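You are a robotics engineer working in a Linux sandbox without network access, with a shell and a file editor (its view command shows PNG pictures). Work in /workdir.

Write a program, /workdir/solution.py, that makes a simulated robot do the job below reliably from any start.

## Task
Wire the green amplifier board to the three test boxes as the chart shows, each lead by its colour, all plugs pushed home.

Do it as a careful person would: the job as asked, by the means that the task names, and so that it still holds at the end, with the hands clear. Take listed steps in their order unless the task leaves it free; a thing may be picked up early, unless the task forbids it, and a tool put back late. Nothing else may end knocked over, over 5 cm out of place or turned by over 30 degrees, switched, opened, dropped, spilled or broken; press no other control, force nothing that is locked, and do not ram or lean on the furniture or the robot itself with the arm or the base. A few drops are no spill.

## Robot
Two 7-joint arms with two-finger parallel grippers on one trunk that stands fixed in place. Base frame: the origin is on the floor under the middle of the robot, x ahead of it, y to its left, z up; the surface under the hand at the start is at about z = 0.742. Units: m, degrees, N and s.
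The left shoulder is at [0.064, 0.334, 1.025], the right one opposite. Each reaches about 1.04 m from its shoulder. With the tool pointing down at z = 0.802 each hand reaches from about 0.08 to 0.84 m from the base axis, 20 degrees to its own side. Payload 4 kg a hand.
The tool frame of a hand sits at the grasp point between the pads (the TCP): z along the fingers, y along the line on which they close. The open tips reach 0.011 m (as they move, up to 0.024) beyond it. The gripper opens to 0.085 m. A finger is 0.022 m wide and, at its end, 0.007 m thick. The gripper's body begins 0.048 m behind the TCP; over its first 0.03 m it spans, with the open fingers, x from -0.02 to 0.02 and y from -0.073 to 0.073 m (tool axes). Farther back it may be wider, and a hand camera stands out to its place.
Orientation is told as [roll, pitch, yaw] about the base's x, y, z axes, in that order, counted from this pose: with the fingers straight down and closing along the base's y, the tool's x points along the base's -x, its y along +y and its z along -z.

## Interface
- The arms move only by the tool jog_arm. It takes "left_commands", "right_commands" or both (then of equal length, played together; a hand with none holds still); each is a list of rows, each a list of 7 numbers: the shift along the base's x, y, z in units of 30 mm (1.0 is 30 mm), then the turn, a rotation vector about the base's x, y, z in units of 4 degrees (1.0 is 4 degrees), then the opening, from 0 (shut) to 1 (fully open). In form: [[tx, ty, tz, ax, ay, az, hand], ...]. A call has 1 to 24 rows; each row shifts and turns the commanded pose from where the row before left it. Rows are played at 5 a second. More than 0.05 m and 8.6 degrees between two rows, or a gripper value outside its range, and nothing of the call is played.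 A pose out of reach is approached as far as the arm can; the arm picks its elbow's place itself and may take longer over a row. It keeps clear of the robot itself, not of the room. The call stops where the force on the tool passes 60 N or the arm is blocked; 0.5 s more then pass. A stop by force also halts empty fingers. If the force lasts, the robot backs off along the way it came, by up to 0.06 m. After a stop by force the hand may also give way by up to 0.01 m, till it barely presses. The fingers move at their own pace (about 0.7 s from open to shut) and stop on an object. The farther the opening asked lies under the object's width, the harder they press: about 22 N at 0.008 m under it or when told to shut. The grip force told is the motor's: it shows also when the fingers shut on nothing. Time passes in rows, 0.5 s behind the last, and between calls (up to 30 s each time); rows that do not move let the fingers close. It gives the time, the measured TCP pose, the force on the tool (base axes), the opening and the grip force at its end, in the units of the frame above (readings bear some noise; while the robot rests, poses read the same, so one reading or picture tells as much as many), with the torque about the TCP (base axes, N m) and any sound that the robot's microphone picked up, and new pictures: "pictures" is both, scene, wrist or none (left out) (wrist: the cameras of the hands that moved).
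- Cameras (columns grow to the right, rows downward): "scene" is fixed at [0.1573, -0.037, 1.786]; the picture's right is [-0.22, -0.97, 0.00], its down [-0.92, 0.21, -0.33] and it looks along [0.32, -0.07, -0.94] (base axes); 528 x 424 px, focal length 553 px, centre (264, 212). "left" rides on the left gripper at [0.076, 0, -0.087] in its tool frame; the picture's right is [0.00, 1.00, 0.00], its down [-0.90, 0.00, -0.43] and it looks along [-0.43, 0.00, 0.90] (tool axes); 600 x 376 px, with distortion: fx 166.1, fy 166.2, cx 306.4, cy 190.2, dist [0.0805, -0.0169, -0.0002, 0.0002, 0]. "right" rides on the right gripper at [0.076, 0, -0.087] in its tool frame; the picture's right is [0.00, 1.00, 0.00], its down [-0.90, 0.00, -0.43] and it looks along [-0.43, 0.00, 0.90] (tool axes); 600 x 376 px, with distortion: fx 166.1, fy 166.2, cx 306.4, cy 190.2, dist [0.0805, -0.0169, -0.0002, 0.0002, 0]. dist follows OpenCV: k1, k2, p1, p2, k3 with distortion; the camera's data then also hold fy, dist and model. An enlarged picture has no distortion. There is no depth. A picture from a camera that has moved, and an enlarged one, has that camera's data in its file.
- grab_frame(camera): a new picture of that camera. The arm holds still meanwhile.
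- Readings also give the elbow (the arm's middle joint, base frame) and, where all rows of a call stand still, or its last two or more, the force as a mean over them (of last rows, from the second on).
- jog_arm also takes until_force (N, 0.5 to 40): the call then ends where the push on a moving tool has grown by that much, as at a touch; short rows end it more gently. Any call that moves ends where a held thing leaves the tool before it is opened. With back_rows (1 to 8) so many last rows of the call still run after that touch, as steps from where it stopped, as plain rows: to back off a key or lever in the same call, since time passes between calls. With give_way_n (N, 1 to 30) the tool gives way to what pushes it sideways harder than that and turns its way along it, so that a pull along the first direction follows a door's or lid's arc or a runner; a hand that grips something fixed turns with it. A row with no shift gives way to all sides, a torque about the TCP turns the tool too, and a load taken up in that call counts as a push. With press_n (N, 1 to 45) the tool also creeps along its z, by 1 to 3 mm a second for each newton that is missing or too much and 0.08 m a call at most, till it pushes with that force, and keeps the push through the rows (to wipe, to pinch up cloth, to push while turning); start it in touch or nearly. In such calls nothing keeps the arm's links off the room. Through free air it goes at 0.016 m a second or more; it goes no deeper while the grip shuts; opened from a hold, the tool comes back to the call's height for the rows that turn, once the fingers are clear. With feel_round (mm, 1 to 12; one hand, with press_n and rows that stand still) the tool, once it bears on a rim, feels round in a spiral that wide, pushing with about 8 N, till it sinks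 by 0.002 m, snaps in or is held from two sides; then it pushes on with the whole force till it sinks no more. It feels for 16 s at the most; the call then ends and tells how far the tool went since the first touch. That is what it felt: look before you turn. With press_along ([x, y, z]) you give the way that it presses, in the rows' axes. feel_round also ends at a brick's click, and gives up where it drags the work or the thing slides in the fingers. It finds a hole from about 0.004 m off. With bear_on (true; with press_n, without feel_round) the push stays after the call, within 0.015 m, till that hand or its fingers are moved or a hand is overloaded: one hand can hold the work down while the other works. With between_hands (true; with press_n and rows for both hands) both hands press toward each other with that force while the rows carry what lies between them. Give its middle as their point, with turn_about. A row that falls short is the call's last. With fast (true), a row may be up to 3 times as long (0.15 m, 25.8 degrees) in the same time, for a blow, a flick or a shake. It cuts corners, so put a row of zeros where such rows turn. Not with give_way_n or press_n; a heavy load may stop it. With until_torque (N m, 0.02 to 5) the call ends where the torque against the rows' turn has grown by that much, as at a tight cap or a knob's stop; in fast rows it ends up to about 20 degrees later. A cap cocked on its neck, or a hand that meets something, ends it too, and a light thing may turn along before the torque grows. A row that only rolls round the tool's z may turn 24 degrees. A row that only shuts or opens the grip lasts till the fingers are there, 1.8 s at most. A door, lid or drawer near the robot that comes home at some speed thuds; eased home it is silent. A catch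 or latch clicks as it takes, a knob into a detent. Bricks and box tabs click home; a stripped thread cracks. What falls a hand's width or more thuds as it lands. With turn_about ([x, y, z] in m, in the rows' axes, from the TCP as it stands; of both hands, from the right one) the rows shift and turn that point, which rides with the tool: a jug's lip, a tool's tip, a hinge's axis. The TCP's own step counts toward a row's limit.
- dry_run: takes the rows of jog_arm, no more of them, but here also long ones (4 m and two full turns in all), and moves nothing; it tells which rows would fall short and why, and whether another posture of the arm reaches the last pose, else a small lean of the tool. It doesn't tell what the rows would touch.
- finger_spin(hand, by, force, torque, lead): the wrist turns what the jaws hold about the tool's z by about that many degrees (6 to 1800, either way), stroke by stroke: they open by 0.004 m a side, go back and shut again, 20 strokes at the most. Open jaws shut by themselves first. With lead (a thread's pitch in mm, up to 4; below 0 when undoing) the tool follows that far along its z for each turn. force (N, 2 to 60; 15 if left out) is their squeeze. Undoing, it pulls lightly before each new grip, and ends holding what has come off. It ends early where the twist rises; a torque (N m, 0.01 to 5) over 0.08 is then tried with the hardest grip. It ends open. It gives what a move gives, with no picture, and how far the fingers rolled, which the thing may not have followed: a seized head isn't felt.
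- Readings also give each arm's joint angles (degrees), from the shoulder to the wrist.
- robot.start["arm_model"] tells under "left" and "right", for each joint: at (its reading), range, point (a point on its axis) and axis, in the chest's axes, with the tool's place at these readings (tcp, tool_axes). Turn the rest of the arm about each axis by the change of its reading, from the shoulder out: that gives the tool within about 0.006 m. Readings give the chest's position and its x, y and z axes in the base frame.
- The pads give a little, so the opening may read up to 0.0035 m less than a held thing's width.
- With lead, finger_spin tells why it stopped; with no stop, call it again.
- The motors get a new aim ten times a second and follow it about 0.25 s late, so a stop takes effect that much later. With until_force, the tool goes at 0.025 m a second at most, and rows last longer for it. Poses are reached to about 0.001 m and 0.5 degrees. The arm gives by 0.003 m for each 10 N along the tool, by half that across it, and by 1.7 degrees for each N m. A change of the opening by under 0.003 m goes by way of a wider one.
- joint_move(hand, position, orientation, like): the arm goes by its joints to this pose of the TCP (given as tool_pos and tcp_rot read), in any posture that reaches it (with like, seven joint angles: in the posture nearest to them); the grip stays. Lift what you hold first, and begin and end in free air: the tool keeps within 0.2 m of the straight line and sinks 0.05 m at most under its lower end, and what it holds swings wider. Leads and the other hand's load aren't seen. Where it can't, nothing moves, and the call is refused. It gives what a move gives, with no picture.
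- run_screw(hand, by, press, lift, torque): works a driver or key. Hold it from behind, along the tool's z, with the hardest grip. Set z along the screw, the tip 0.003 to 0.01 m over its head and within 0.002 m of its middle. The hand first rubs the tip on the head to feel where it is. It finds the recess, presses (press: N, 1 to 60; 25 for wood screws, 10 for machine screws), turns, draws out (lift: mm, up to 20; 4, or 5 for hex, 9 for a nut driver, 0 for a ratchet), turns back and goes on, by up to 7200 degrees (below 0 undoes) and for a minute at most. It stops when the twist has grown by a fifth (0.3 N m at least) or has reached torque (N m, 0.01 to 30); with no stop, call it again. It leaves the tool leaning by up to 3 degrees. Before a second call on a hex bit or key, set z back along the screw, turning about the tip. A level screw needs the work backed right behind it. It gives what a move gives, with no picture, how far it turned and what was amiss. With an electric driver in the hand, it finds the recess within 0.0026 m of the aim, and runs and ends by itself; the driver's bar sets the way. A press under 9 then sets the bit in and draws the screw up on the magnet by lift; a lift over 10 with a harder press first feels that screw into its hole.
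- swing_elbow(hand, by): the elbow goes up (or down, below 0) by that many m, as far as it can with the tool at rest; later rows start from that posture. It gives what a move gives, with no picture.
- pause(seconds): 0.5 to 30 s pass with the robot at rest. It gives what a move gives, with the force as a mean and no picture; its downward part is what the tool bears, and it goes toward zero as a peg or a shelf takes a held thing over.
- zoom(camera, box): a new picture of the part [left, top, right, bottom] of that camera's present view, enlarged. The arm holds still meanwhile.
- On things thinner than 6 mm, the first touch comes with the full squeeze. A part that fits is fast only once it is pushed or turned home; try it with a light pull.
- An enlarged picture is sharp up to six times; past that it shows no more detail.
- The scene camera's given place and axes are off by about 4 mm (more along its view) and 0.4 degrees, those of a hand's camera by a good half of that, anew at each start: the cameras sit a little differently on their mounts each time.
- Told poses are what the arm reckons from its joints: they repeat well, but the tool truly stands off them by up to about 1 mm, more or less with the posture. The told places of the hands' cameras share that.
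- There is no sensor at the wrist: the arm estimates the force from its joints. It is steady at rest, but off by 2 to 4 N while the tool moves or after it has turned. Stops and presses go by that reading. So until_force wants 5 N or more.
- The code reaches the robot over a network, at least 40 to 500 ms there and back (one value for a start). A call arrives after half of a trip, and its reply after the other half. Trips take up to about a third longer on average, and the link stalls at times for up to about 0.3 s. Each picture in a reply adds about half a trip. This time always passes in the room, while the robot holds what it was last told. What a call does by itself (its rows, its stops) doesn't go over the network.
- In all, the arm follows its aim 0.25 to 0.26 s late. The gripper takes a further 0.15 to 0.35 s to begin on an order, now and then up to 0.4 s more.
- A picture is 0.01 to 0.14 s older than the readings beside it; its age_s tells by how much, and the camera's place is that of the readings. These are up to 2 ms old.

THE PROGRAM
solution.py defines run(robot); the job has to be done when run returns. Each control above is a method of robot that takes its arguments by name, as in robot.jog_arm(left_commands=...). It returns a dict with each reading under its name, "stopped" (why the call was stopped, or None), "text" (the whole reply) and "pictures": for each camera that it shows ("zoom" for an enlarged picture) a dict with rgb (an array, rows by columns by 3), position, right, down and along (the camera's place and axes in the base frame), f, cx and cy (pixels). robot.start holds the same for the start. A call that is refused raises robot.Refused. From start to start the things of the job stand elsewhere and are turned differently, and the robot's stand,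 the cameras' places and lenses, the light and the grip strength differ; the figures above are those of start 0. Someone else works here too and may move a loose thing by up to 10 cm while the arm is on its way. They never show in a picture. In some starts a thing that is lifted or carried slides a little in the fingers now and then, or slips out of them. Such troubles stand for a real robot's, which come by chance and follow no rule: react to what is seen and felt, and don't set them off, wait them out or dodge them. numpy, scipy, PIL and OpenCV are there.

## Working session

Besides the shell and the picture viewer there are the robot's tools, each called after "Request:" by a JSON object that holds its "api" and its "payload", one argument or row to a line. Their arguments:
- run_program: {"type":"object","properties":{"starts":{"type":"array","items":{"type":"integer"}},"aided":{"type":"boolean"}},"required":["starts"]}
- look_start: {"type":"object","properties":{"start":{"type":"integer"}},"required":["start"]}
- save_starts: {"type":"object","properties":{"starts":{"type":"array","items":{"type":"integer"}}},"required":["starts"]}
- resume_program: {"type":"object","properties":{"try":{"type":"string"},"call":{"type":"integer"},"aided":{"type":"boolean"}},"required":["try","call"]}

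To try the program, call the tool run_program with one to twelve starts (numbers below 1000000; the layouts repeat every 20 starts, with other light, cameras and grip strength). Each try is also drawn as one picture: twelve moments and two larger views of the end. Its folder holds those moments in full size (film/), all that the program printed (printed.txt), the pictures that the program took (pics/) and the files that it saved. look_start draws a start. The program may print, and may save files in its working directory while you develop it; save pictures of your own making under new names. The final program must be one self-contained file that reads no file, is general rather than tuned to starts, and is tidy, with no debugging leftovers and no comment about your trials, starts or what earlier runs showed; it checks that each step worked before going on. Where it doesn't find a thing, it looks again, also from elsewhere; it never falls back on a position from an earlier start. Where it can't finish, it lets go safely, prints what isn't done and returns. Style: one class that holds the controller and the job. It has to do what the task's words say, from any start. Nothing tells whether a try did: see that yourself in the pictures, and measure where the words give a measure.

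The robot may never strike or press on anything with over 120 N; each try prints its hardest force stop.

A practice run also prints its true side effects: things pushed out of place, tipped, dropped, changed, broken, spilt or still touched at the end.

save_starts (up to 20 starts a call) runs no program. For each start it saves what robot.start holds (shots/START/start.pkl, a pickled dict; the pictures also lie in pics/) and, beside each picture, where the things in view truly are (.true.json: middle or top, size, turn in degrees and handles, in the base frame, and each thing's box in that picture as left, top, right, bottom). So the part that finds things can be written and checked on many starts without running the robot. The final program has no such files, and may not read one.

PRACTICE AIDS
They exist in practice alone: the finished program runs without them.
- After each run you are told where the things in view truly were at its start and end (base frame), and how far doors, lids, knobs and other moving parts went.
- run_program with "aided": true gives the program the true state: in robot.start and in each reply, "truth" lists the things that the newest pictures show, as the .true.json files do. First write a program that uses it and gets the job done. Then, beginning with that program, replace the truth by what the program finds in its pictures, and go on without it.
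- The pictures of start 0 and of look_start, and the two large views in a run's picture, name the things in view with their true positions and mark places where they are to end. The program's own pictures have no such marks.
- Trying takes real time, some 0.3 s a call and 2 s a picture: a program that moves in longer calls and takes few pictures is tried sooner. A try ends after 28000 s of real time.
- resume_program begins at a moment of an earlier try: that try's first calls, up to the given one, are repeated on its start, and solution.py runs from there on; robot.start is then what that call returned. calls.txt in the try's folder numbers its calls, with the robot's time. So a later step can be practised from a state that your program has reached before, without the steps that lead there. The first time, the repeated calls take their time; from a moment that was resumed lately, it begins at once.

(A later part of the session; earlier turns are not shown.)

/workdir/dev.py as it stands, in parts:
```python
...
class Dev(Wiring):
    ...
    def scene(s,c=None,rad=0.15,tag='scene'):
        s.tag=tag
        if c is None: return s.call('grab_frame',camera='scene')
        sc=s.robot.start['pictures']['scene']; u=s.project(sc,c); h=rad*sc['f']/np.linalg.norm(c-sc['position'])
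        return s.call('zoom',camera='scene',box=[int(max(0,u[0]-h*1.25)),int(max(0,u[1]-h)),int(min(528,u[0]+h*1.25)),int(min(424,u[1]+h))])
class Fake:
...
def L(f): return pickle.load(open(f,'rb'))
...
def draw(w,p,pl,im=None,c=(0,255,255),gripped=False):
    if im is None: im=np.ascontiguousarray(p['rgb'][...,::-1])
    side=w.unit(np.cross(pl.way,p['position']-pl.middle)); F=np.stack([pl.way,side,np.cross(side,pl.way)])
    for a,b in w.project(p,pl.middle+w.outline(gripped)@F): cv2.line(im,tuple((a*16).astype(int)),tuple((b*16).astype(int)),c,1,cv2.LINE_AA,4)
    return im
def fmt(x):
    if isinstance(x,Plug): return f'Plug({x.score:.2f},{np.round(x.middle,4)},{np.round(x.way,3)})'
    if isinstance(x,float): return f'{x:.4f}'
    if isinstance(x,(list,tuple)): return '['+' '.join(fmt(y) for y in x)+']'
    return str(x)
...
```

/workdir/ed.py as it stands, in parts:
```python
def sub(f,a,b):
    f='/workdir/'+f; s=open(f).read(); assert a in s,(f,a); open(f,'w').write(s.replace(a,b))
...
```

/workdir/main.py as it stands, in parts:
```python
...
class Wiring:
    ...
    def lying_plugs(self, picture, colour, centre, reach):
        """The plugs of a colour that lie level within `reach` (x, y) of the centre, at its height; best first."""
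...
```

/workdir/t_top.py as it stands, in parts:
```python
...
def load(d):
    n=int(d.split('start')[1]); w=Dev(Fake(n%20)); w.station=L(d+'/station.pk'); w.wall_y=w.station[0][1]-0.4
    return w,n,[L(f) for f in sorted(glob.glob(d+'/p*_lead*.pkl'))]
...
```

```bash
cd /workdir && cat src/60_pick.py src/70_take.py src/80_plug.py dev.py solution.py ed.py build.py
```

```text
    # ------------------------------------------------------------------ picking a lead up

    def look_over(self, hand, turn):
        """Take pictures of the hand's side of the table; each turn takes them from another place."""
        beyond, left = [(-0.06, 0.2), (-0.1, 0.26), (0.02, 0.14)][turn % 3]
        position = self.from_station(beyond, SIDE[hand] * left, self.table_z + 0.27)
        self.park(OTHER[hand])
        if self.travel(hand, position, self.easy(hand, position, 10)):
            for left in (0.3, 0.0) if hand == "left" else (-0.26,):
                for beyond in (-0.11, 0.11):
                    centre = self.from_station(beyond, left, self.table_z + BODY_RADIUS)
                    self.overview.append((self.look(hand, centre, (0.13, 0.17, 0)), centre))

    def spot_lead(self, colour):
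        """Roughly where a plug of this colour lies, or None. Looks anew if the overview shows none."""
        for turn in range(4):
            if not self.overview:
                for hand in HANDS:
                    self.look_over(hand, turn)
            plugs = [plug for picture, centre in self.overview
                     for plug in self.lying_plugs(picture, colour, centre, (0.11, 0.15))]
            if plugs:
                return max(plugs, key=lambda plug: plug.score)
            self.overview = []
        return None

    def crowding(self, picture, plug, along):
        """What speaks against gripping a lying plug at `along` from its middle: things under the fingers or beside the hand."""
        side = np.cross(UP, plug.way)
        flat = self.grid((along, 0, 0), 0.012, 0.025, 0.001)
        points = plug.middle + flat[..., :1] * plug.way + flat[..., 1:2] * side
        shares = [self.sample(picture, points, self.likeness(picture, colour))[0] for colour in COLOURS]
        taken = np.max([share - np.percentile(share, 30) for share in shares], axis=0)
        beyond, left = self.to_station(plug.middle + along * plug.way)
        room = min(np.hypot(max(0, abs(left) - 0.135), max(0, -0.085 - beyond)), left + 0.39, 0.46 - left)
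        return max(taken[:, 7:18].mean(), taken[:, -18:-7].mean()) + 6 * max(0, 0.07 - room) + 4 * abs(along)

    def pick_attitude(self, hand, position, way):
        """Fingers down across a plug, rolled and tipped so that the arm can take it and lift it."""
        heading = np.degrees(np.arctan2(way[1], way[0]))

        def effort(axes):
            for q in self.postures(hand, position, axes)[:1]:
                ends = [self.follow(hand, q, (position + rise * UP, axes)) for rise in (-0.055, 0.25)]
                if all(end is not None for end in ends):
                    return (sum(self.discomfort(hand, end) for end in ends) + 10 * (1 + axes[2, 2])
                            + 0.15 * np.abs(q - self.joints(hand)).max())
            return np.inf

        return min((self.attitude(heading + roll, lean) for roll in (0, 180) for lean in (0, -10, 10)), key=effort)

    def pick(self, colour, attempt):
        """Find the lead on the table, take it by a plug and lift it clear. Returns whether a hand has it."""
        rough = self.spot_lead(colour)
        if rough is None:
            return False
        hand = "left" if self.to_station(rough.middle)[1] > 0 else "right"
        self.park(OTHER[hand])
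        self.opening[hand] = 0.02 / 0.085
        position = rough.middle + (0, 0, 0.16)
        position[1] = max(position[1], self.wall_y + 0.13)
        if not self.travel(hand, position, self.easy(hand, position, 0)):
            return False
        picture = self.look(hand, rough.middle, (0.075, 0.075, 0))
        grips = [(plug, along) for plug in self.lying_plugs(picture, colour, rough.middle, (0.06, 0.06))
                 for along in (0, -0.005, 0.005, -0.01, 0.01, 0.016, 0.036)]
        if not grips:
            self.overview = []
            return False
        plug, along = min(grips, key=lambda grip: self.crowding(picture, *grip) - 0.5 * grip[0].score
                          + 0.1 * attempt * self.random.random())
        above = plug.middle + along * plug.way + (0, 0, 0.075)
        axes = self.pick_attitude(hand, above, plug.way)
        if not self.travel(hand, above + (0, 0, 0.07), axes) or self.jog({hand: (above, axes)}):
            return False
        again = self.lying_plugs(self.look(hand, plug.middle, (0.04, 0.04, 0)), colour, plug.middle, (0.015, 0.015))
        again = [seen for seen in again if np.linalg.norm(seen.middle - plug.middle) < 0.008 and seen.way @ plug.way > 0.98]
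        if not again:
            self.shift(hand, (0, 0, 0.1))
            self.overview = []
            return False
        plug = again[0]
        on_cable = along > BODY / 2 + TAIL
        goal = np.r_[(plug.middle + along * plug.way)[:2], self.table_z + (0.0245 if on_cable else 0.0265)]
        goal += -0.02 * axes[:, 2] * (1, 1, 0) + 0.008 * abs(axes[2, 0]) * UP
        self.jog({hand: (goal + (0, 0, 0.018), axes)}, 0.015)
        self.jog({hand: (goal, axes)}, 0.005, until_force=8)
        low_enough = self.pose(hand)[0][2] < goal[2] + 0.003
        if not (low_enough and (0.0015 if on_cable else 0.009) < self.grip(hand, 0) < 0.014):
            self.grip(hand, 0.02)
            self.shift(hand, (0, 0, 0.15))
            return False
        self.holds[hand] = "loosely"
        self.in_hand[hand] = (self.gap(hand), axes.T @ (plug.middle - goal), axes.T @ plug.way)
        self.shift(hand, (0, 0, 0.06), step=0.015)
        self.shift(hand, (0, 0, 0.26), step=0.025)
        high = np.r_[np.clip(goal[0], 0.45, 0.6), max(goal[1], self.wall_y + 0.15), self.table_z + 0.5]
        self.travel(hand, high, self.carrying(hand, high))
        return True

    def carrying(self, hand, position):
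        """The attitude at a place in which the lead leaves the fingers toward the front."""
        if self.holds[hand] == "upright":
            return self.easy(hand, position, 20)
        axes = self.easy(hand, position, 25)
        return axes if self.in_hand[hand][2][0] < 0 else axes * (-1, -1, 1)

    # ------------------------------------------------------------------ getting both plugs upright in the hands

    def meeting_place(self):
        """Where a plug is to hang when a hand takes it: over the free table beside the board."""
        return np.array([0.52, self.station[0][1] + 0.23, self.table_z + 0.21])

    @staticmethod
    def tcp_for(plug, axes):
        """Where the tool stands to hold a plug with the front of its body clear of the fingertips."""
        return plug.middle + 0.008 * plug.way - 0.012 * axes[:, 2]

    @staticmethod
    def aligning(start, end, limit):
        """The least turn from one direction toward another, by `limit` degrees at most."""
        axis = np.cross(start, end)
        sine = np.linalg.norm(axis) + 1e-9
        return Rotation.from_rotvec(axis / sine * min(np.arctan2(sine, start @ end), np.radians(limit))).as_matrix()

    def hanging_pose(self, hand):
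        """The pose in which the holding hand lets the lead's other plug hang at the meeting place."""
        place = self.meeting_place()
        axes = self.carrying(hand, place)
        _, middle, way = self.in_hand[hand]
        ahead = self.unit(axes @ way * (1, 1, 0))
        hang = 0.065 * ahead - 0.265 * UP if self.holds[hand] == "loosely" else 0.05 * ahead - 0.225 * UP
        return place - hang - axes @ middle, axes

    def find_hanging(self, hand, colour):
        """Measure the hanging plug from two sides; None if it isn't seen."""
        plug, reach, pictures = Plug(0.0, self.meeting_place(), UP), 0.08, []
        axes = self.easy(hand, plug.middle, LEAN)
        ahead, side = self.unit(axes[:, 2] * (1, 1, 0)), axes[:, 1] * SIDE[hand]
        for back, aside, up in ((0.1, 0.08, 0.07), (0.06, -0.01, 0.05), (0.08, 0.06, 0.02), (0.13, 0, 0.09), (0.06, 0.07, 0.05)):
            if not self.travel(hand, self.tcp_for(plug, axes) - back * ahead + aside * side + up * UP, axes):
                continue
            pictures.append(self.look(hand, plug.middle, np.array([0.6, 0.6, 1.0]) * reach + 0.01))
            guesses = self.upright_guesses(pictures[-1], colour, plug.middle, reach)
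            fits = []
            for guess in guesses + [plug] * (plug.score > 0):
                ray = self.unit(guess.middle - pictures[-1]["position"])
                leeway = [0.008 * ray, 0.002 * self.unit(np.cross(ray, UP)), 0.002 * UP]
                fits.append(self.fit_plug(pictures[-2:] if plug.score else pictures[-1:], colour, guess, leeway, np.eye(3)[:2] * 0.08))
            best = max(fits, key=lambda fit: fit.score, default=plug._replace(score=0.0))
            if best.score > 0.35 and plug.score:
                return best
            plug, reach = (best, 0.04) if best.score > 0.3 else (plug._replace(score=0.0), 0.08)
        return None

    def held_plug(self, hand, colour, picture):
        """The plug between the fingers as a picture of that hand shows it; None if it is not fit for plugging in."""
        position, axes = self.pose(hand)
        middle, way = self.in_hand[hand][1:]
        middle, way = position + axes @ middle, axes @ way
        across = np.cross(axes[:, 1], way)
        plug = max((self.fit_plug([picture], colour, Plug(0, middle + slid * way, way),
                                  [0.003 * way, 0.003 * across, 0.0015 * axes[:, 1]], [0.06 * across, 0.01 * axes[:, 1]], True)
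                    for slid in (0, -0.006, 0.006)), key=lambda fit: fit.score)
        self.in_hand[hand] = (self.gap(hand), axes.T @ (plug.middle - position), axes.T @ plug.way)
        middle, way = self.in_hand[hand][1:]
        lean = np.degrees(np.arctan2(-way[0], -way[2]))
        sticks_out = (np.array([0.011, 0, 0.024]) - middle) @ way + BODY / 2
        return plug if plug.score > 0.25 and abs(lean - LEAN) < 12 and 0.002 < sticks_out < 0.018 else None

    def take_hanging(self, hand, colour):
        """Let the other hand's lead hang, and take its free plug upright. Returns whether that worked."""
        holder = OTHER[hand]
        self.opening[hand] = 0.6
        if not self.travel(holder, *self.hanging_pose(holder), step=0.025):
            return False
        self.call("pause", seconds=1.5)
        plug = self.find_hanging(hand, colour)
        if plug is None:
            return False
        axes = self.aligning(UP, plug.way, 14) @ self.easy(hand, plug.middle, LEAN)
        goal, back = self.tcp_for(plug, axes), -0.05 * self.unit(axes[:, 2] * (1, 1, 0))
        if not self.jog({hand: (goal + back, axes)}, 0.025) and not self.jog({hand: (goal, axes)}, 0.012):
            if 0.0095 < self.grip(hand, 0) < 0.0135:
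                self.in_hand[hand] = (self.gap(hand), axes.T @ (plug.middle - goal), axes.T @ plug.way)
                if self.held_plug(hand, colour, self.look(hand, plug.middle, (0.008, 0.008, 0.033))):
                    self.holds[hand] = "upright"
                    return True
        self.grip(hand, 0.05)
        self.shift(hand, 1.6 * back)
        return False

    def step_aside(self, hand):
        """With a plug in each hand: bring this hand to its own side of the other, the lead slack between them."""
        position = self.pose(OTHER[hand])[0] + (0, 0.175 * SIDE[hand], 0)
        position[2] = np.clip(self.pose(hand)[0][2], position[2] - 0.11, position[2] + 0.11)
        return not self.jog({hand: (position, self.carrying(hand, position))}, 0.02)

    def let_hang(self, hand):
        """Let go of this hand's plug so that it hangs from the other hand."""
        keeper = OTHER[hand]
        position, axes = self.hanging_pose(keeper)
        aside = position + (0.02, 0.17 * SIDE[hand], -0.12)
        if self.step_aside(hand):
            self.jog({keeper: (position, axes), hand: (aside, self.carrying(hand, aside))}, 0.02)
        self.grip(hand, 0.05)
        self.holds[hand] = None
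        clear = aside + (-0.02, 0.08 * SIDE[hand], 0.0)
        self.jog({hand: (clear, self.pose(hand)[1])})
        self.travel(hand, clear, self.easy(hand, clear, 25))

    # ------------------------------------------------------------------ plugging in

    def plugging_pose(self, hand, socket, tip):
        """The pose that stands the held plug upright with the tip of its pin at a place."""
        _, middle, way = self.in_hand[hand]
        axes = self.easy(hand, socket, LEAN)
        axes = self.aligning(axes @ way, UP, 9) @ axes
        return tip - axes @ (middle - (BODY / 2 + PIN) * way), axes

    def tip(self, hand):
        _, middle, way = self.in_hand[hand]
        position, axes = self.pose(hand)
        return position + axes @ (middle - (BODY / 2 + PIN) * way)

    def bring_tip(self, hand, socket, offset, step):
        """Move the held plug's tip near a socket; the other hand keeps the lead slack if it holds it."""
        goals = {hand: self.plugging_pose(hand, socket, socket + offset)}
        other = OTHER[hand]
        if self.holds[other]:
            position = goals[hand][0] + (-0.03, 0.165 * SIDE[other], 0.085)
            goals[other] = (position, self.easy(other, position, LEAN))
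        if self.jog(goals, step):
            return False
        if self.state[hand + "_elbow"][1] < self.wall_y + 0.12:
            self.call("swing_elbow", hand=hand, by=0.1)
        return True

    @staticmethod
    def meet(sights):
        """The point nearest to the rays (eye, point)."""
        across = [np.eye(3) - np.outer(point - eye, point - eye) / np.sum((point - eye) ** 2) for eye, point in sights]
        return np.linalg.solve(sum(across), sum(a @ eye for a, (eye, _) in zip(across, sights)))

    def plug_in(self, hand, colour, name):
        """Push the held plug home in a socket and let go. Returns what came of it."""
        socket = self.sockets[name]
        ahead = self.unit(self.easy(hand, socket, LEAN)[:, 2] * (1, 1, 0))
        if not self.bring_tip(hand, socket, 0.04 * ahead + 0.085 * UP, 0.025):
            return "stopped"
        picture = self.look(hand, socket, (0.025, 0.025, 0))
        ring, score = self.find_ring(picture, socket, 0.014)
        self.note("high", ring, score)
        if score < 0.5:
            return "unseen"
        sights = [(picture["position"], ring)]
        if not (self.bring_tip(hand, ring, 0.06 * UP, 0.02) and self.bring_tip(hand, ring, 0.01 * UP, 0.012)):
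            return "stopped"
        picture = self.look(hand, ring + 0.03 * UP, (0.01, 0.01, 0.036))
        ring, score = self.find_ring(picture, ring, 0.008)
        self.note("low", ring, score)
        if score < 0.5:
            return "unseen"
        socket = self.meet(sights + [(picture["position"], ring)])
        if not self.held_plug(hand, colour, picture):
            return "askew"
        self.note("socket", socket, "tip", self.tip(hand))
        for attempt in range(4):
            self.shift(hand, socket + 0.003 * UP - self.tip(hand), step=0.005)
            self.shift(hand, (socket - self.tip(hand)) * (1, 1, 0) - 0.012 * UP, step=0.002, until_force=9)
            depth = (socket - self.tip(hand))[2]
            self.note("depth", depth)
            if depth > 0.004:
                break
            picture = self.look(hand, socket + 0.025 * UP, (0.01, 0.01, 0.032))
            if not self.held_plug(hand, colour, picture):
                return "askew"
            eye, tip = picture["position"], self.tip(hand)
            true_tip = eye + (tip - eye) * (socket[2] - eye[2]) / (tip[2] - eye[2])
            self.note("missed by", true_tip - socket, tip - socket)
            gap, middle, way = self.in_hand[hand]
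            self.in_hand[hand] = (gap, middle + self.pose(hand)[1].T @ (true_tip - tip), way)
            self.shift(hand, 0.006 * UP)
        else:
            return "missed"
        still = [[0] * 6 + [self.opening[hand]]] * 8
        reply = self.call("jog_arm", **{hand + "_commands": still}, press_n=18, press_along=[0, 0, -1])
        self.note("pressed", (socket - self.tip(hand))[2], reply.get("heard"), reply["text"][:200])
        self.shift(hand, 0.00025 * max(0, self.force(hand)[2]) * UP)
        self.grip(hand, 0.024)
        self.holds[hand] = None
        self.shift(hand, -0.05 * self.pose(hand)[1][:, 2], step=0.015)
        picture = self.look(hand, socket + 0.02 * UP, (0.012, 0.012, 0.03))
        home = Plug(0, socket + BODY / 2 * UP, UP)
        plug = self.fit_plug([picture], colour, home, [0.002 * UP, 0.0007 * np.cross(UP, ahead)], [0.02 * np.cross(UP, ahead)])
        self.note("stands", plug.score, plug.middle - home.middle)
        self.shift(hand, 0.1 * UP)
        return "home"

    def note(self, *words):
        pass

    def wire(self, colour, box, board):
        for attempt in range(8):
            for hand in HANDS:
                if self.holds[hand] and self.gap(hand) < 0.5 * self.in_hand[hand][0]:
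                    self.note("LOST", hand)
                    self.holds[hand] = None
            holding = [hand for hand in HANDS if self.holds[hand]]
            self.note("step", colour, self.holds)
            if not holding:
                self.pick(colour, attempt)
            elif len(holding) == 1:
                self.take_hanging(OTHER[holding[0]], colour)
            elif "loosely" in self.holds.values():
                self.let_hang(next(hand for hand in HANDS if self.holds[hand] == "loosely"))
            else:
                self.step_aside(max(HANDS, key=lambda hand: self.pose(hand)[0][2]))
                result = self.plug_in("right", colour, ("box", box))
                self.note("RESULT", colour, "box", result)
                if result != "home":
                    return False
                self.park("right")
                result = self.plug_in("left", colour, ("board", board))
                self.note("RESULT", colour, "board", result)
                return result == "home"
        return False

    def work(self):
        position, axes = self.pose("right")
        self.travel("right", (position[0], max(position[1], -0.3), 1.12), axes)
        self.park("right")
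        if not (self.locate_station() and self.survey()):
            return
        for colour, box, board in (("red", 0, 1), ("yellow", 2, 0), ("black", 1, 4), ("green", 3, 2), ("blue", 4, 3), ("white", 5, 5)):
            if not self.wire(colour, box, board):
                return
        self.park("left")
import sys,pickle,time,os; sys.path.insert(0,'/workdir')
from main import *
np.set_printoptions(precision=4,suppress=True,linewidth=170)
import builtins
_log=None
def log(*a):
    global _log
    if _log is None: _log=open('log.txt','a') if '/runs/' in os.getcwd() or not os.getcwd().startswith('/workdir') else sys.stdout
    builtins.print(*a,file=_log,flush=True)
class Dev(Wiring):
    verbose=True
    def __init__(s,robot): super().__init__(robot); s.n=0; s.tag=''; s.ncall=0
    def call(s,control,**a):
        try: r=super().call(control,**a)
        except s.robot.Refused as e:
            log('REFUSED',control,e); raise
        s.ncall+=1
        if control in('zoom','grab_frame'):
            for k,p in r['pictures'].items():
                p=dict(p); p['state']={k:v for k,v in s.state.items() if k not in('pictures','arm_model','text')}; p['cam']=a['camera']
                s.n+=1; name=f'p{s.n:03d}_{s.tag}'; p['call']=s.ncall
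                pickle.dump(p,open(name+'.pkl','wb')); cv2.imwrite(name+'.png',p['rgb'][...,::-1])
                if s.verbose: log(f'  [{s.ncall}] pic',name,a['camera'])
        elif s.verbose or r['stopped']:
            hs=[h for h in HANDS if h+'_commands' in a or a.get('hand')==h]
            for h in hs: log(f'  [{s.ncall}] t{r["clock"]}',control,h[0],r[h+'_tool_pos'],r[h+'_tcp_rot'],'F',r[h+'_contact_force'],'gap',r[h+'_finger_gap'],'q',[round(x) for x in r[h+'_joint angles']],'STOP '+r['stopped'] if r['stopped'] else '')
        return r
    def truth(s,name): return [t for t in s.state.get('truth',[]) if t['name']==name]
    def scene(s,c=None,rad=0.15,tag='scene'):
        s.tag=tag
        if c is None: return s.call('grab_frame',camera='scene')
        sc=s.robot.start['pictures']['scene']; u=s.project(sc,c); h=rad*sc['f']/np.linalg.norm(c-sc['position'])
        return s.call('zoom',camera='scene',box=[int(max(0,u[0]-h*1.25)),int(max(0,u[1]-h)),int(min(528,u[0]+h*1.25)),int(min(424,u[1]+h))])
class Fake:
    class Refused(Exception): pass
    def __init__(s,n): s.start=pickle.load(open(f'/workdir/shots/{n}/start.pkl','rb'))
def L(f): return pickle.load(open(f,'rb'))
def up(p,k=1):
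    return p
def draw(w,p,pl,im=None,c=(0,255,255),gripped=False):
    if im is None: im=np.ascontiguousarray(p['rgb'][...,::-1])
    side=w.unit(np.cross(pl.way,p['position']-pl.middle)); F=np.stack([pl.way,side,np.cross(side,pl.way)])
    for a,b in w.project(p,pl.middle+w.outline(gripped)@F): cv2.line(im,tuple((a*16).astype(int)),tuple((b*16).astype(int)),c,1,cv2.LINE_AA,4)
    return im
def fmt(x):
    if isinstance(x,Plug): return f'Plug({x.score:.2f},{np.round(x.middle,4)},{np.round(x.way,3)})'
    if isinstance(x,float): return f'{x:.4f}'
    if isinstance(x,(list,tuple)): return '['+' '.join(fmt(y) for y in x)+']'
    return str(x)
class Run(Dev):
    colour=''
    def note(s,*a): log('NOTE',f'[{s.ncall}]',*[fmt(x) for x in a])
    def call(s,control,**a):
        r=super().call(control,**a)
        if r.get('heard'): log('   HEARD',r['heard'])
        return r
    def look(s,hand,c,reach):
        s.tag=s.colour[:3]+'_'+sys._getframe(1).f_code.co_name; p=super().look(hand,c,reach)
        T=[t for t in s.truth(s.colour+' plug')]
        if T: log('      truth',[(t['centre'],t.get('tilt'),t.get('yaw')) for t in T])
        return p
    def wire(s,colour,*a):
        s.colour=colour; r=super().wire(colour,*a); print(colour,r,s.state['clock']); return r
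    def dump(s):
        pickle.dump({k:v for k,v in s.__dict__.items() if k not in('robot','state')},open(f'state{s.ncall:04d}.pk','wb'))
def traced(name):
    def f(s,*a,**k):
        if name in('pick','take_hanging','let_hang','plug_in','wire_step'): log('>>',name,fmt([x for x in a if not isinstance(x,dict)]),f'[{s.ncall}]'); s.dump()
        t0=time.process_time(); r=getattr(Dev,name)(s,*a,**k); log('<<',name,fmt(r),f'cpu {time.process_time()-t0:.1f}'); return r
    setattr(Run,name,f)
for n in('pick','take_hanging','let_hang','plug_in','lying_plugs','held_plug','find_hanging','spot_lead','upright_guesses'): traced(n)
import sys; sys.path.insert(0,'/workdir')
from dev import *
def run(robot):
    Run(robot).work()
def sub(f,a,b):
    f='/workdir/'+f; s=open(f).read(); assert a in s,(f,a); open(f,'w').write(s.replace(a,b))
def cut(f,a,b,new):
    f='/workdir/'+f; s=open(f).read(); i=s.index(a); j=s.index(b,i) if b else len(s); open(f,'w').write(s[:i]+new+s[j:])
import glob,sys
src=''.join(open(f).read() for f in sorted(glob.glob('/workdir/src/*.py')))
open('/workdir/main.py','w').write(src)
```

```bash
cd /workdir && python3 - <<'E'
from ed import *
sub('src/70_take.py','guesses + [plug] * (plug.score > 0)','guesses + ([plug] if plug.score else [])')
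E
python3 build.py; cat runs/011_start2/log.txt | cut -c1-220 | sed -n 1,90p
```

```text
  [1] t1.9 jog_arm r [0.5377, -0.2996, 1.1203] [-0.1, -0.1, 0.1] F [0.8, 3.4, 0.7] gap 0.0851 q [40, 34, 73, 65, -33, 101, -157] 
  [2] t6.3 joint_move r [0.4396, -0.3096, 1.17] [0.2, -15.0, 36.7] F [5.3, 2.8, 1.9] gap 0.0851 q [-2, 0, 3, 85, -10, 83, -138] 
  [3] t8.1 jog_arm l [0.5198, -0.0504, 1.0004] [0.0, -12.0, -0.1] F [-0.1, -0.1, 1.4] gap 0.0851 q [34, 36, -18, 67, 21, 71, 126] 
  [4] pic p001__locate_station left
  [5] t10.5 jog_arm l [0.4492, 0.1007, 0.9999] [-0.3, -12.3, -0.2] F [1.8, -1.5, 0.6] gap 0.0851 q [18, 16, -22, 99, 16, 57, 134] 
  [6] pic p002__locate_station left
  [7] t13.0 jog_arm l [0.4547, -0.0007, 0.9367] [0.4, -34.6, -12.7] F [-0.4, -0.2, 0.5] gap 0.0851 q [56, 21, 4, 115, 52, 26, 96] 
  [8] pic p003__survey left
  [9] t15.0 jog_arm l [0.4947, -0.07, 0.9568] [-0.1, -34.8, -12.9] F [-0.3, 0.7, 0.7] gap 0.0851 q [52, 27, -2, 99, 44, 34, 106] 
  [10] pic p004__survey left
  [11] t17.0 jog_arm l [0.4332, -0.1096, 0.9166] [0.0, -35.4, -12.9] F [-0.2, -0.6, 1.1] gap 0.0851 q [65, 31, 2, 102, 52, 34, 89] 
  [12] pic p005__survey left
NOTE [12] step red {'left': None, 'right': None}
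>> pick [red 0] [12]
  [13] t18.5 jog_arm r [0.4398, -0.3098, 1.1698] [-0.3, -14.8, 36.9] F [6.1, 1.2, 0.7] gap 0.0851 q [-2, 0, 3, 85, -10, 83, -138] 
  [14] t21.0 jog_arm l [0.394, 0.1303, 1.0129] [-0.5, -10.1, 1.4] F [2.2, -1.0, 0.0] gap 0.0851 q [28, 8, -9, 106, 8, 59, 139] 
  [15] pic p006_red_look_over left
      truth [([0.445, -0.238, 0.747], 90, 88.0), ([0.444, -0.274, 0.747], 90, 88.0)]
  [16] pic p007_red_look_over left
      truth [([0.445, -0.238, 0.747], 90, 88.0), ([0.444, -0.274, 0.747], 90, 88.0)]
  [17] pic p008_red_look_over left
      truth [([0.445, -0.238, 0.747], 90, 88.0), ([0.444, -0.274, 0.747], 90, 88.0)]
  [18] pic p009_red_look_over left
      truth [([0.445, -0.238, 0.747], 90, 88.0), ([0.444, -0.274, 0.747], 90, 88.0)]
  [19] t25.4 jog_arm l [0.46, 0.3808, 1.0995] [0.3, -14.5, 39.5] F [-0.7, -1.1, -0.6] gap 0.0851 q [7, 4, 8, 94, 9, 71, 139] 
  [20] t27.2 jog_arm r [0.3939, -0.2696, 1.0118] [0.2, -10.2, 44.1] F [6.0, 1.5, 2.7] gap 0.0851 q [2, 1, -2, 113, -8, 58, -136] 
  [21] pic p010_red_look_over right
      truth [([0.445, -0.238, 0.747], 90, 88.0), ([0.444, -0.274, 0.747], 90, 88.0)]
  [22] pic p011_red_look_over right
      truth [([0.445, -0.238, 0.747], 90, 88.0), ([0.444, -0.274, 0.747], 90, 88.0)]
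<< lying_plugs [] cpu 0.1
<< lying_plugs [] cpu 0.0
<< lying_plugs [Plug(0.42,[ 0.4499 -0.2347  0.748 ],[ 1.    -0.011  0.   ])] cpu 2.7
<< lying_plugs [Plug(0.48,[ 0.4495 -0.2342  0.748 ],[ 1.    -0.026  0.   ])] cpu 3.8
<< lying_plugs [Plug(0.40,[ 0.4537 -0.2365  0.748 ],[ 0.999 -0.049  0.   ]) Plug(0.40,[ 0.453  -0.2723  0.748 ],[ 0.999 -0.041  0.   ])] cpu 3.6
<< lying_plugs [Plug(0.40,[ 0.4539 -0.2367  0.748 ],[ 0.999 -0.047  0.   ]) Plug(0.40,[ 0.4534 -0.2724  0.748 ],[ 0.999 -0.04   0.   ])] cpu 2.7
<< spot_lead Plug(0.48,[ 0.4495 -0.2342  0.748 ],[ 1.    -0.026  0.   ]) cpu 13.2
  [23] t42.2 jog_arm l [0.4609, 0.3795, 1.0996] [0.2, -15.2, 39.4] F [-0.7, 0.0, 0.2] gap 0.0851 q [8, 4, 8, 95, 10, 70, 138] 
  [24] t44.3 jog_arm r [0.4497, -0.2342, 0.9084] [0.0, 0.1, 47.5] F [6.5, 1.4, 3.2] gap 0.0196 q [8, 22, -8, 107, 4, 51, -150] 
  [25] pic p012_red_pick right
      truth [([0.445, -0.238, 0.747], 90, 88.0), ([0.444, -0.274, 0.747], 90, 88.0)]
<< lying_plugs [Plug(0.49,[ 0.453  -0.2363  0.748 ],[ 1.    -0.029  0.   ]) Plug(0.48,[ 0.4521 -0.272   0.748 ],[ 1.    -0.028  0.   ])] cpu 2.7
  [26] t58.7 joint_move r [0.4572, -0.2714, 0.8934] [0.2, 0.0, 178.3] F [12.9, 2.4, 5.9] gap 0.0196 q [9, 23, 1, 108, 0, 48, -10] 
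  [27] t60.1 jog_arm r [0.4572, -0.2727, 0.8228] [-0.4, 0.0, 178.3] F [12.9, 2.9, 6.0] gap 0.0196 q [8, 31, 1, 113, -1, 36, -8] 
  [28] pic p013_red_pick right
      truth [([0.445, -0.238, 0.747], 90, 88.0), ([0.444, -0.274, 0.747], 90, 88.0)]
<< lying_plugs [Plug(0.55,[ 0.4435 -0.2719  0.748 ],[ 1.    -0.029  0.   ]) Plug(0.55,[ 0.4445 -0.2365  0.748 ],[ 0.999 -0.033  0.   ])] cpu 2.9
  [29] t64.9 jog_arm r [0.4571, -0.2726, 0.9228] [-0.4, 0.2, 178.3] F [13.2, 3.8, 4.9] gap 0.02 q [8, 20, 1, 106, -1, 53, -9] 
<< pick False cpu 21.9
NOTE [29] step red {'left': None, 'right': None}
>> pick [red 1] [29]
  [30] t70.1 jog_arm r [0.4399, -0.3104, 1.1703] [0.2, -15.3, 36.8] F [4.6, 2.0, 1.6] gap 0.02 q [12, 0, 17, 86, -10, 83, -137] 
  [31] t72.7 jog_arm l [0.3937, 0.1291, 1.0115] [0.1, -9.9, 1.1] F [0.5, 0.3, 1.6] gap 0.0851 q [26, 8, -11, 105, 9, 59, 138] 
  [32] pic p014_red_look_over left
      truth [([0.445, -0.238, 0.747], 90, 88.0), ([0.444, -0.274, 0.747], 90, 88.0)]
  [33] pic p015_red_look_over left
      truth [([0.445, -0.238, 0.747], 90, 88.0), ([0.444, -0.274, 0.747], 90, 88.0)]
  [34] pic p016_red_look_over left
      truth [([0.445, -0.238, 0.747], 90, 88.0), ([0.444, -0.274, 0.747], 90, 88.0)]
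  [35] pic p017_red_look_over left
      truth [([0.445, -0.238, 0.747], 90, 88.0), ([0.444, -0.274, 0.747], 90, 88.0)]
  [36] t77.3 jog_arm l [0.4608, 0.3814, 1.1003] [-0.1, -14.8, 39.7] F [-0.1, -0.5, -0.4] gap 0.0851 q [5, 4, 6, 94, 9, 70, 139] 
  [37] t79.1 jog_arm r [0.3944, -0.2695, 1.0113] [-0.1, -9.6, 43.9] F [5.1, 2.6, 2.0] gap 0.0196 q [15, 1, 11, 113, -7, 58, -137] 
  [38] pic p018_red_look_over right
      truth [([0.445, -0.238, 0.747], 90, 88.0), ([0.444, -0.274, 0.747], 90, 88.0)]
  [39] pic p019_red_look_over right
      truth [([0.445, -0.238, 0.747], 90, 88.0), ([0.444, -0.274, 0.747], 90, 88.0)]
<< lying_plugs [] cpu 0.0
<< lying_plugs [] cpu 0.0
<< lying_plugs [Plug(0.43,[ 0.4499 -0.2349  0.748 ],[ 1.    -0.006  0.   ])] cpu 3.1
<< lying_plugs [Plug(0.47,[ 0.449  -0.2344  0.748 ],[ 0.999 -0.033  0.   ])] cpu 2.5
<< lying_plugs [Plug(0.41,[ 0.4539 -0.2365  0.748 ],[ 0.999 -0.037  0.   ]) Plug(0.41,[ 0.4531 -0.2724  0.748 ],[ 0.999 -0.05   0.   ])] cpu 2.5
<< lying_plugs [Plug(0.41,[ 0.4531 -0.2725  0.748 ],[ 0.999 -0.048  0.   ]) Plug(0.40,[ 0.4535 -0.2366  0.748 ],[ 0.999 -0.044  0.   ])] cpu 2.1
<< spot_lead Plug(0.47,[ 0.449  -0.2344  0.748 ],[ 0.999 -0.033  0.   ]) cpu 10.6
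  [40] t91.4 jog_arm l [0.4595, 0.3807, 1.1008] [-0.3, -15.4, 39.7] F [0.8, 1.7, 0.2] gap 0.0851 q [6, 3, 6, 95, 10, 70, 138] 
  [41] t93.1 jog_arm r [0.4488, -0.2338, 0.9077] [0.4, -0.1, 47.9] F [5.4, 1.7, 1.7] gap 0.0196 q [22, 22, 12, 108, -6, 51, -140] 
  [42] pic p020_red_pick right
      truth [([0.445, -0.238, 0.747], 90, 88.0), ([0.444, -0.274, 0.747], 90, 88.0)]
<< lying_plugs [Plug(0.50,[ 0.4515 -0.2722  0.748 ],[ 1.    -0.027  0.   ]) Plug(0.50,[ 0.4528 -0.2366  0.748 ],[ 1.    -0.029  0.   ])] cpu 1.8
  [43] t102.4 jog_arm r [0.462, -0.2729, 0.8934] [-0.1, -0.3, 178.4] F [13.5, 5.5, 6.6] gap 0.0196 q [-6, 25, -19, 107, 10, 50, -20] 
  [44] t103.8 jog_arm r [0.4615, -0.2718, 0.822] [-0.3, 0.1, 178.2] F [12.4, 3.9, 5.7] gap 0.0196 q [-3, 32, -16, 112, 14, 37, -23] 
  [45] pic p021_red_pick right
      truth [([0.445, -0.238, 0.747], 90, 88.0), ([0.444, -0.274, 0.747], 90, 88.0)]
<< lying_plugs [Plug(0.56,[ 0.4437 -0.2718  0.748 ],[ 1.   -0.03  0.  ]) Plug(0.47,[ 0.4447 -0.2364  0.748 ],[ 0.999 -0.034  0.   ])] cpu 1.7
  [46] t107.4 jog_arm r [0.4536, -0.2719, 0.7874] [0.2, 0.2, 178.6] F [11.7, 2.4, 6.9] gap 0.0196 q [-1, 36, -13, 115, 16, 31, -25] 
  [47] t109.0 jog_arm r [0.4533, -0.2731, 0.7683] [-0.3, 0.1, 178.5] F [0.6, 0.8, 0.6] gap 0.0196 q [-1, 38, -13, 116, 16, 28, -25] 
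  [48] t110.7 jog_arm r [0.4533, -0.2731, 0.7685] [-0.3, 0.1, 178.5] F [0.8, 0.8, 1.0] gap 0.0118 q [-1, 38, -13, 116, 16, 28, -25] 
  [49] t112.5 jog_arm r [0.4537, -0.2724, 0.8286] [-0.3, 0.1, 178.5] F [0.6, 1.0, 0.5] gap 0.0118 q [-4, 31, -16, 113, 13, 37, -22] 
  [50] t115.5 jog_arm r [0.4532, -0.2728, 1.0885] [-0.2, -0.2, 178.4] F [0.4, 0.6, -1.2] gap 0.0115 q [-8, 13, -21, 85, 4, 83, -14] 
  [51] t118.0 jog_arm r [0.4544, -0.2722, 1.2416] [0.1, 25.0, -138.1] F [0.3, -0.4, -3.9] gap 0.0118 q [-22, 0, -16, 76, -18, 87, 46] 
```

View /workdir/start0/pics/000_scene.png

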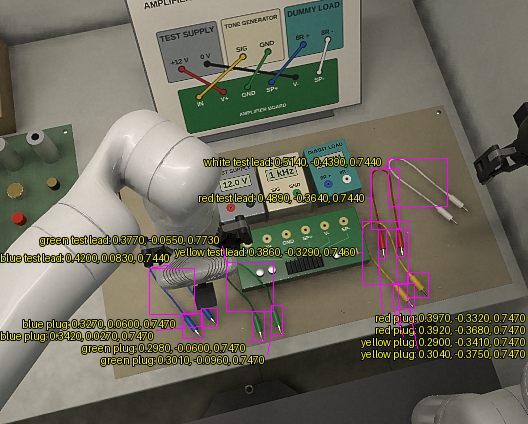

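```bash
cd /workdir && cat mont.py; cat > t_b.py <<'E'
from dev import *
w=Dev(Fake(2))
ims=[]
for f in ('p012_red_pick','p013_red_pick','p010_red_look_over'):
    p=L(f'runs/011_start2/{f}.pkl')
    pl=w.lying_plugs(p,'red',np.array([0.448,-0.255,0.748]),(0.04,0.04))
    print(f,p['position'],p['along'],[fmt(x) for x in pl])
    im=np.ascontiguousarray(p['rgb'][...,::-1])
    for x in pl[:1]: draw(w,p,x,im)
    cv2.imwrite(f'v/b_{f}.png',im)
print([t for t in p['state']['truth'] if 'red' in t['name']])
E
OMP_NUM_THREADS=1 python3 t_b.py; python3 mont.py 2 1 v/b_p01*.png
```

```text
import sys,cv2,numpy as np
def mont(files,out,cols=2,scale=1.0):
    ims=[cv2.imread(f) if isinstance(f,str) else f for f in files]
    if scale!=1: ims=[cv2.resize(i,None,fx=scale,fy=scale,interpolation=cv2.INTER_AREA if scale<1 else cv2.INTER_CUBIC) for i in ims]
    h=max(i.shape[0] for i in ims); w=max(i.shape[1] for i in ims)
    rows=(len(ims)+cols-1)//cols
    M=np.zeros((rows*h,cols*w,3),np.uint8)
    for k,i in enumerate(ims):
        i=i.copy()
        if isinstance(files[k],str): cv2.putText(i,files[k].split('/')[-1][:-4],(3,14),0,0.5,(0,255,255),1)
        M[k//cols*h:k//cols*h+i.shape[0],k%cols*w:k%cols*w+i.shape[1]]=i
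    cv2.imwrite(out,M)
if __name__=='__main__':
    mont(sys.argv[3:],'/workdir/v/m.png',int(sys.argv[1]),float(sys.argv[2]))
p012_red_pick [ 0.3983 -0.2896  0.9957] [ 0.2903  0.3166 -0.903 ] ['Plug(0.49,[ 0.4529 -0.2363  0.748 ],[ 1.    -0.029  0.   ])', 'Plug(0.48,[ 0.4521 -0.272   0.748 ],[ 1.    -0.028  0.   ])']
p013_red_pick [ 0.5327 -0.2753  0.9094] [-0.4285  0.0183 -0.9033] ['Plug(0.55,[ 0.4435 -0.2719  0.748 ],[ 1.    -0.029  0.   ])', 'Plug(0.55,[ 0.4445 -0.2365  0.748 ],[ 0.999 -0.033  0.   ])']
p010_red_look_over [ 0.3298 -0.3328  1.0841] [ 0.4168  0.4082 -0.8121] ['Plug(0.40,[ 0.4537 -0.2365  0.748 ],[ 0.999 -0.047  0.   ])', 'Plug(0.40,[ 0.453  -0.2723  0.748 ],[ 0.999 -0.041  0.   ])']
[{'name': 'red test lead', 'centre': [0.539, -0.259, 0.744], 'corners': [[0.47, -0.275, 0.747], [0.595, -0.276, 0.743], [0.598, -0.249, 0.743], [0.471, -0.239, 0.747]], 'top_z': 0.747}, {'name': 'red plug', 'centre': [0.445, -0.238, 0.747], 'size': [0.012, 0.012, 0.057], 'yaw': 88.0, 'tilt': 90, 'foot_top_z': [0.741, 0.754]}, {'name': 'red plug', 'centre': [0.444, -0.274, 0.747], 'size': [0.012, 0.012, 0.057], 'yaw': 88.0, 'tilt': 90, 'foot_top_z': [0.741, 0.754]}]
```

View /workdir/v/m.png

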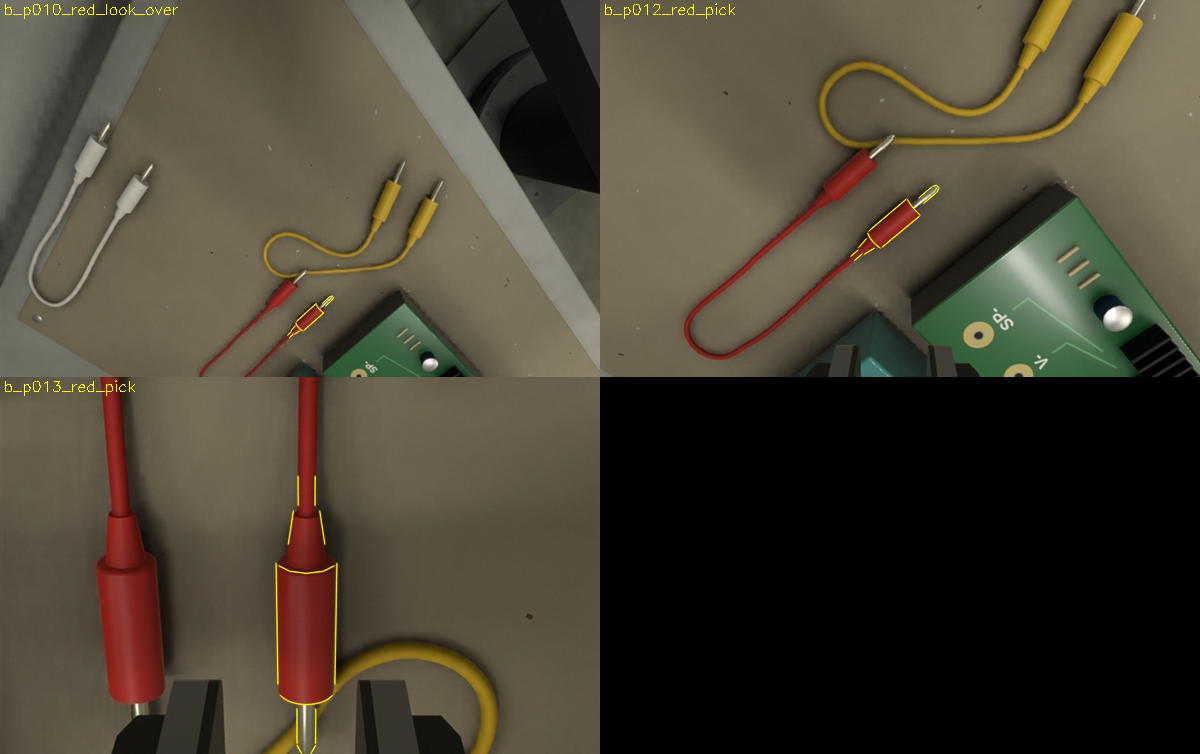

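```bash
cd /workdir && python3 - <<'E'
import pickle,json,numpy as np
for n in range(20):
    s=pickle.load(open(f'shots/{n}/start.pkl','rb'))
    T=json.load(open(sorted(__import__('glob').glob(f'shots/{n}/pics/*scene.true.json'))[0]))
    T=T if isinstance(T,list) else T.get('things',T)
    print(n,np.round(s['chest position'],4),[ (t['name'][:9],t.get('top_z') or t.get('foot_top_z')) for t in T if 'plug' not in t['name'] and 'lead' not in t['name']][:4], min(t['foot_top_z'][0] for t in T if 'plug' in t['name']))
print(s['arm_model']['left']['range'],s['arm_model']['right']['range'])
E
```

```text
0 [-0.     -0.      1.0248] [] 0.74
1 [0.     0.     1.0248] [] 0.741
2 [0.     0.     1.0248] [] 0.741
3 [-1.0000e-04 -0.0000e+00  1.0249e+00] [] 0.741
4 [ 1.0000e-04 -0.0000e+00  1.0248e+00] [] 0.739
5 [0.     0.     1.0247] [] 0.739
6 [-1.0000e-04 -0.0000e+00  1.0247e+00] [] 0.741
7 [ 1.0000e-04 -0.0000e+00  1.0249e+00] [] 0.741
8 [-0.0000e+00 -1.0000e-04  1.0248e+00] [] 0.741
9 [ 0.     -0.      1.0248] [] 0.741
10 [ 1.0000e-04 -1.0000e-04  1.0249e+00] [] 0.741
11 [0.0000e+00 1.0000e-04 1.0249e+00] [] 0.741
12 [ 0.     -0.      1.0249] [] 0.739
13 [-2.000e-04 -0.000e+00  1.025e+00] [] 0.741
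14 [-1.0000e-04  0.0000e+00  1.0249e+00] [] 0.741
15 [-1.0000e-04 -1.0000e-04  1.0247e+00] [] 0.741
16 [ 0.     -0.      1.0246] [] 0.741
17 [ 1.0000e-04 -0.0000e+00  1.0248e+00] [] 0.739
18 [0.0000e+00 1.0000e-04 1.0247e+00] [] 0.741
19 [-1.0000e-04  0.0000e+00  1.0249e+00] [] 0.741
[[-175.0, 175.0], [-126.0, 126.0], [-175.0, 175.0], [2.0, 145.0], [-175.0, 175.0], [-117.0, 117.0], [-175.0, 175.0]] [[-175.0, 175.0], [-126.0, 126.0], [-175.0, 175.0], [2.0, 145.0], [-175.0, 175.0], [-117.0, 117.0], [-175.0, 175.0]]
```

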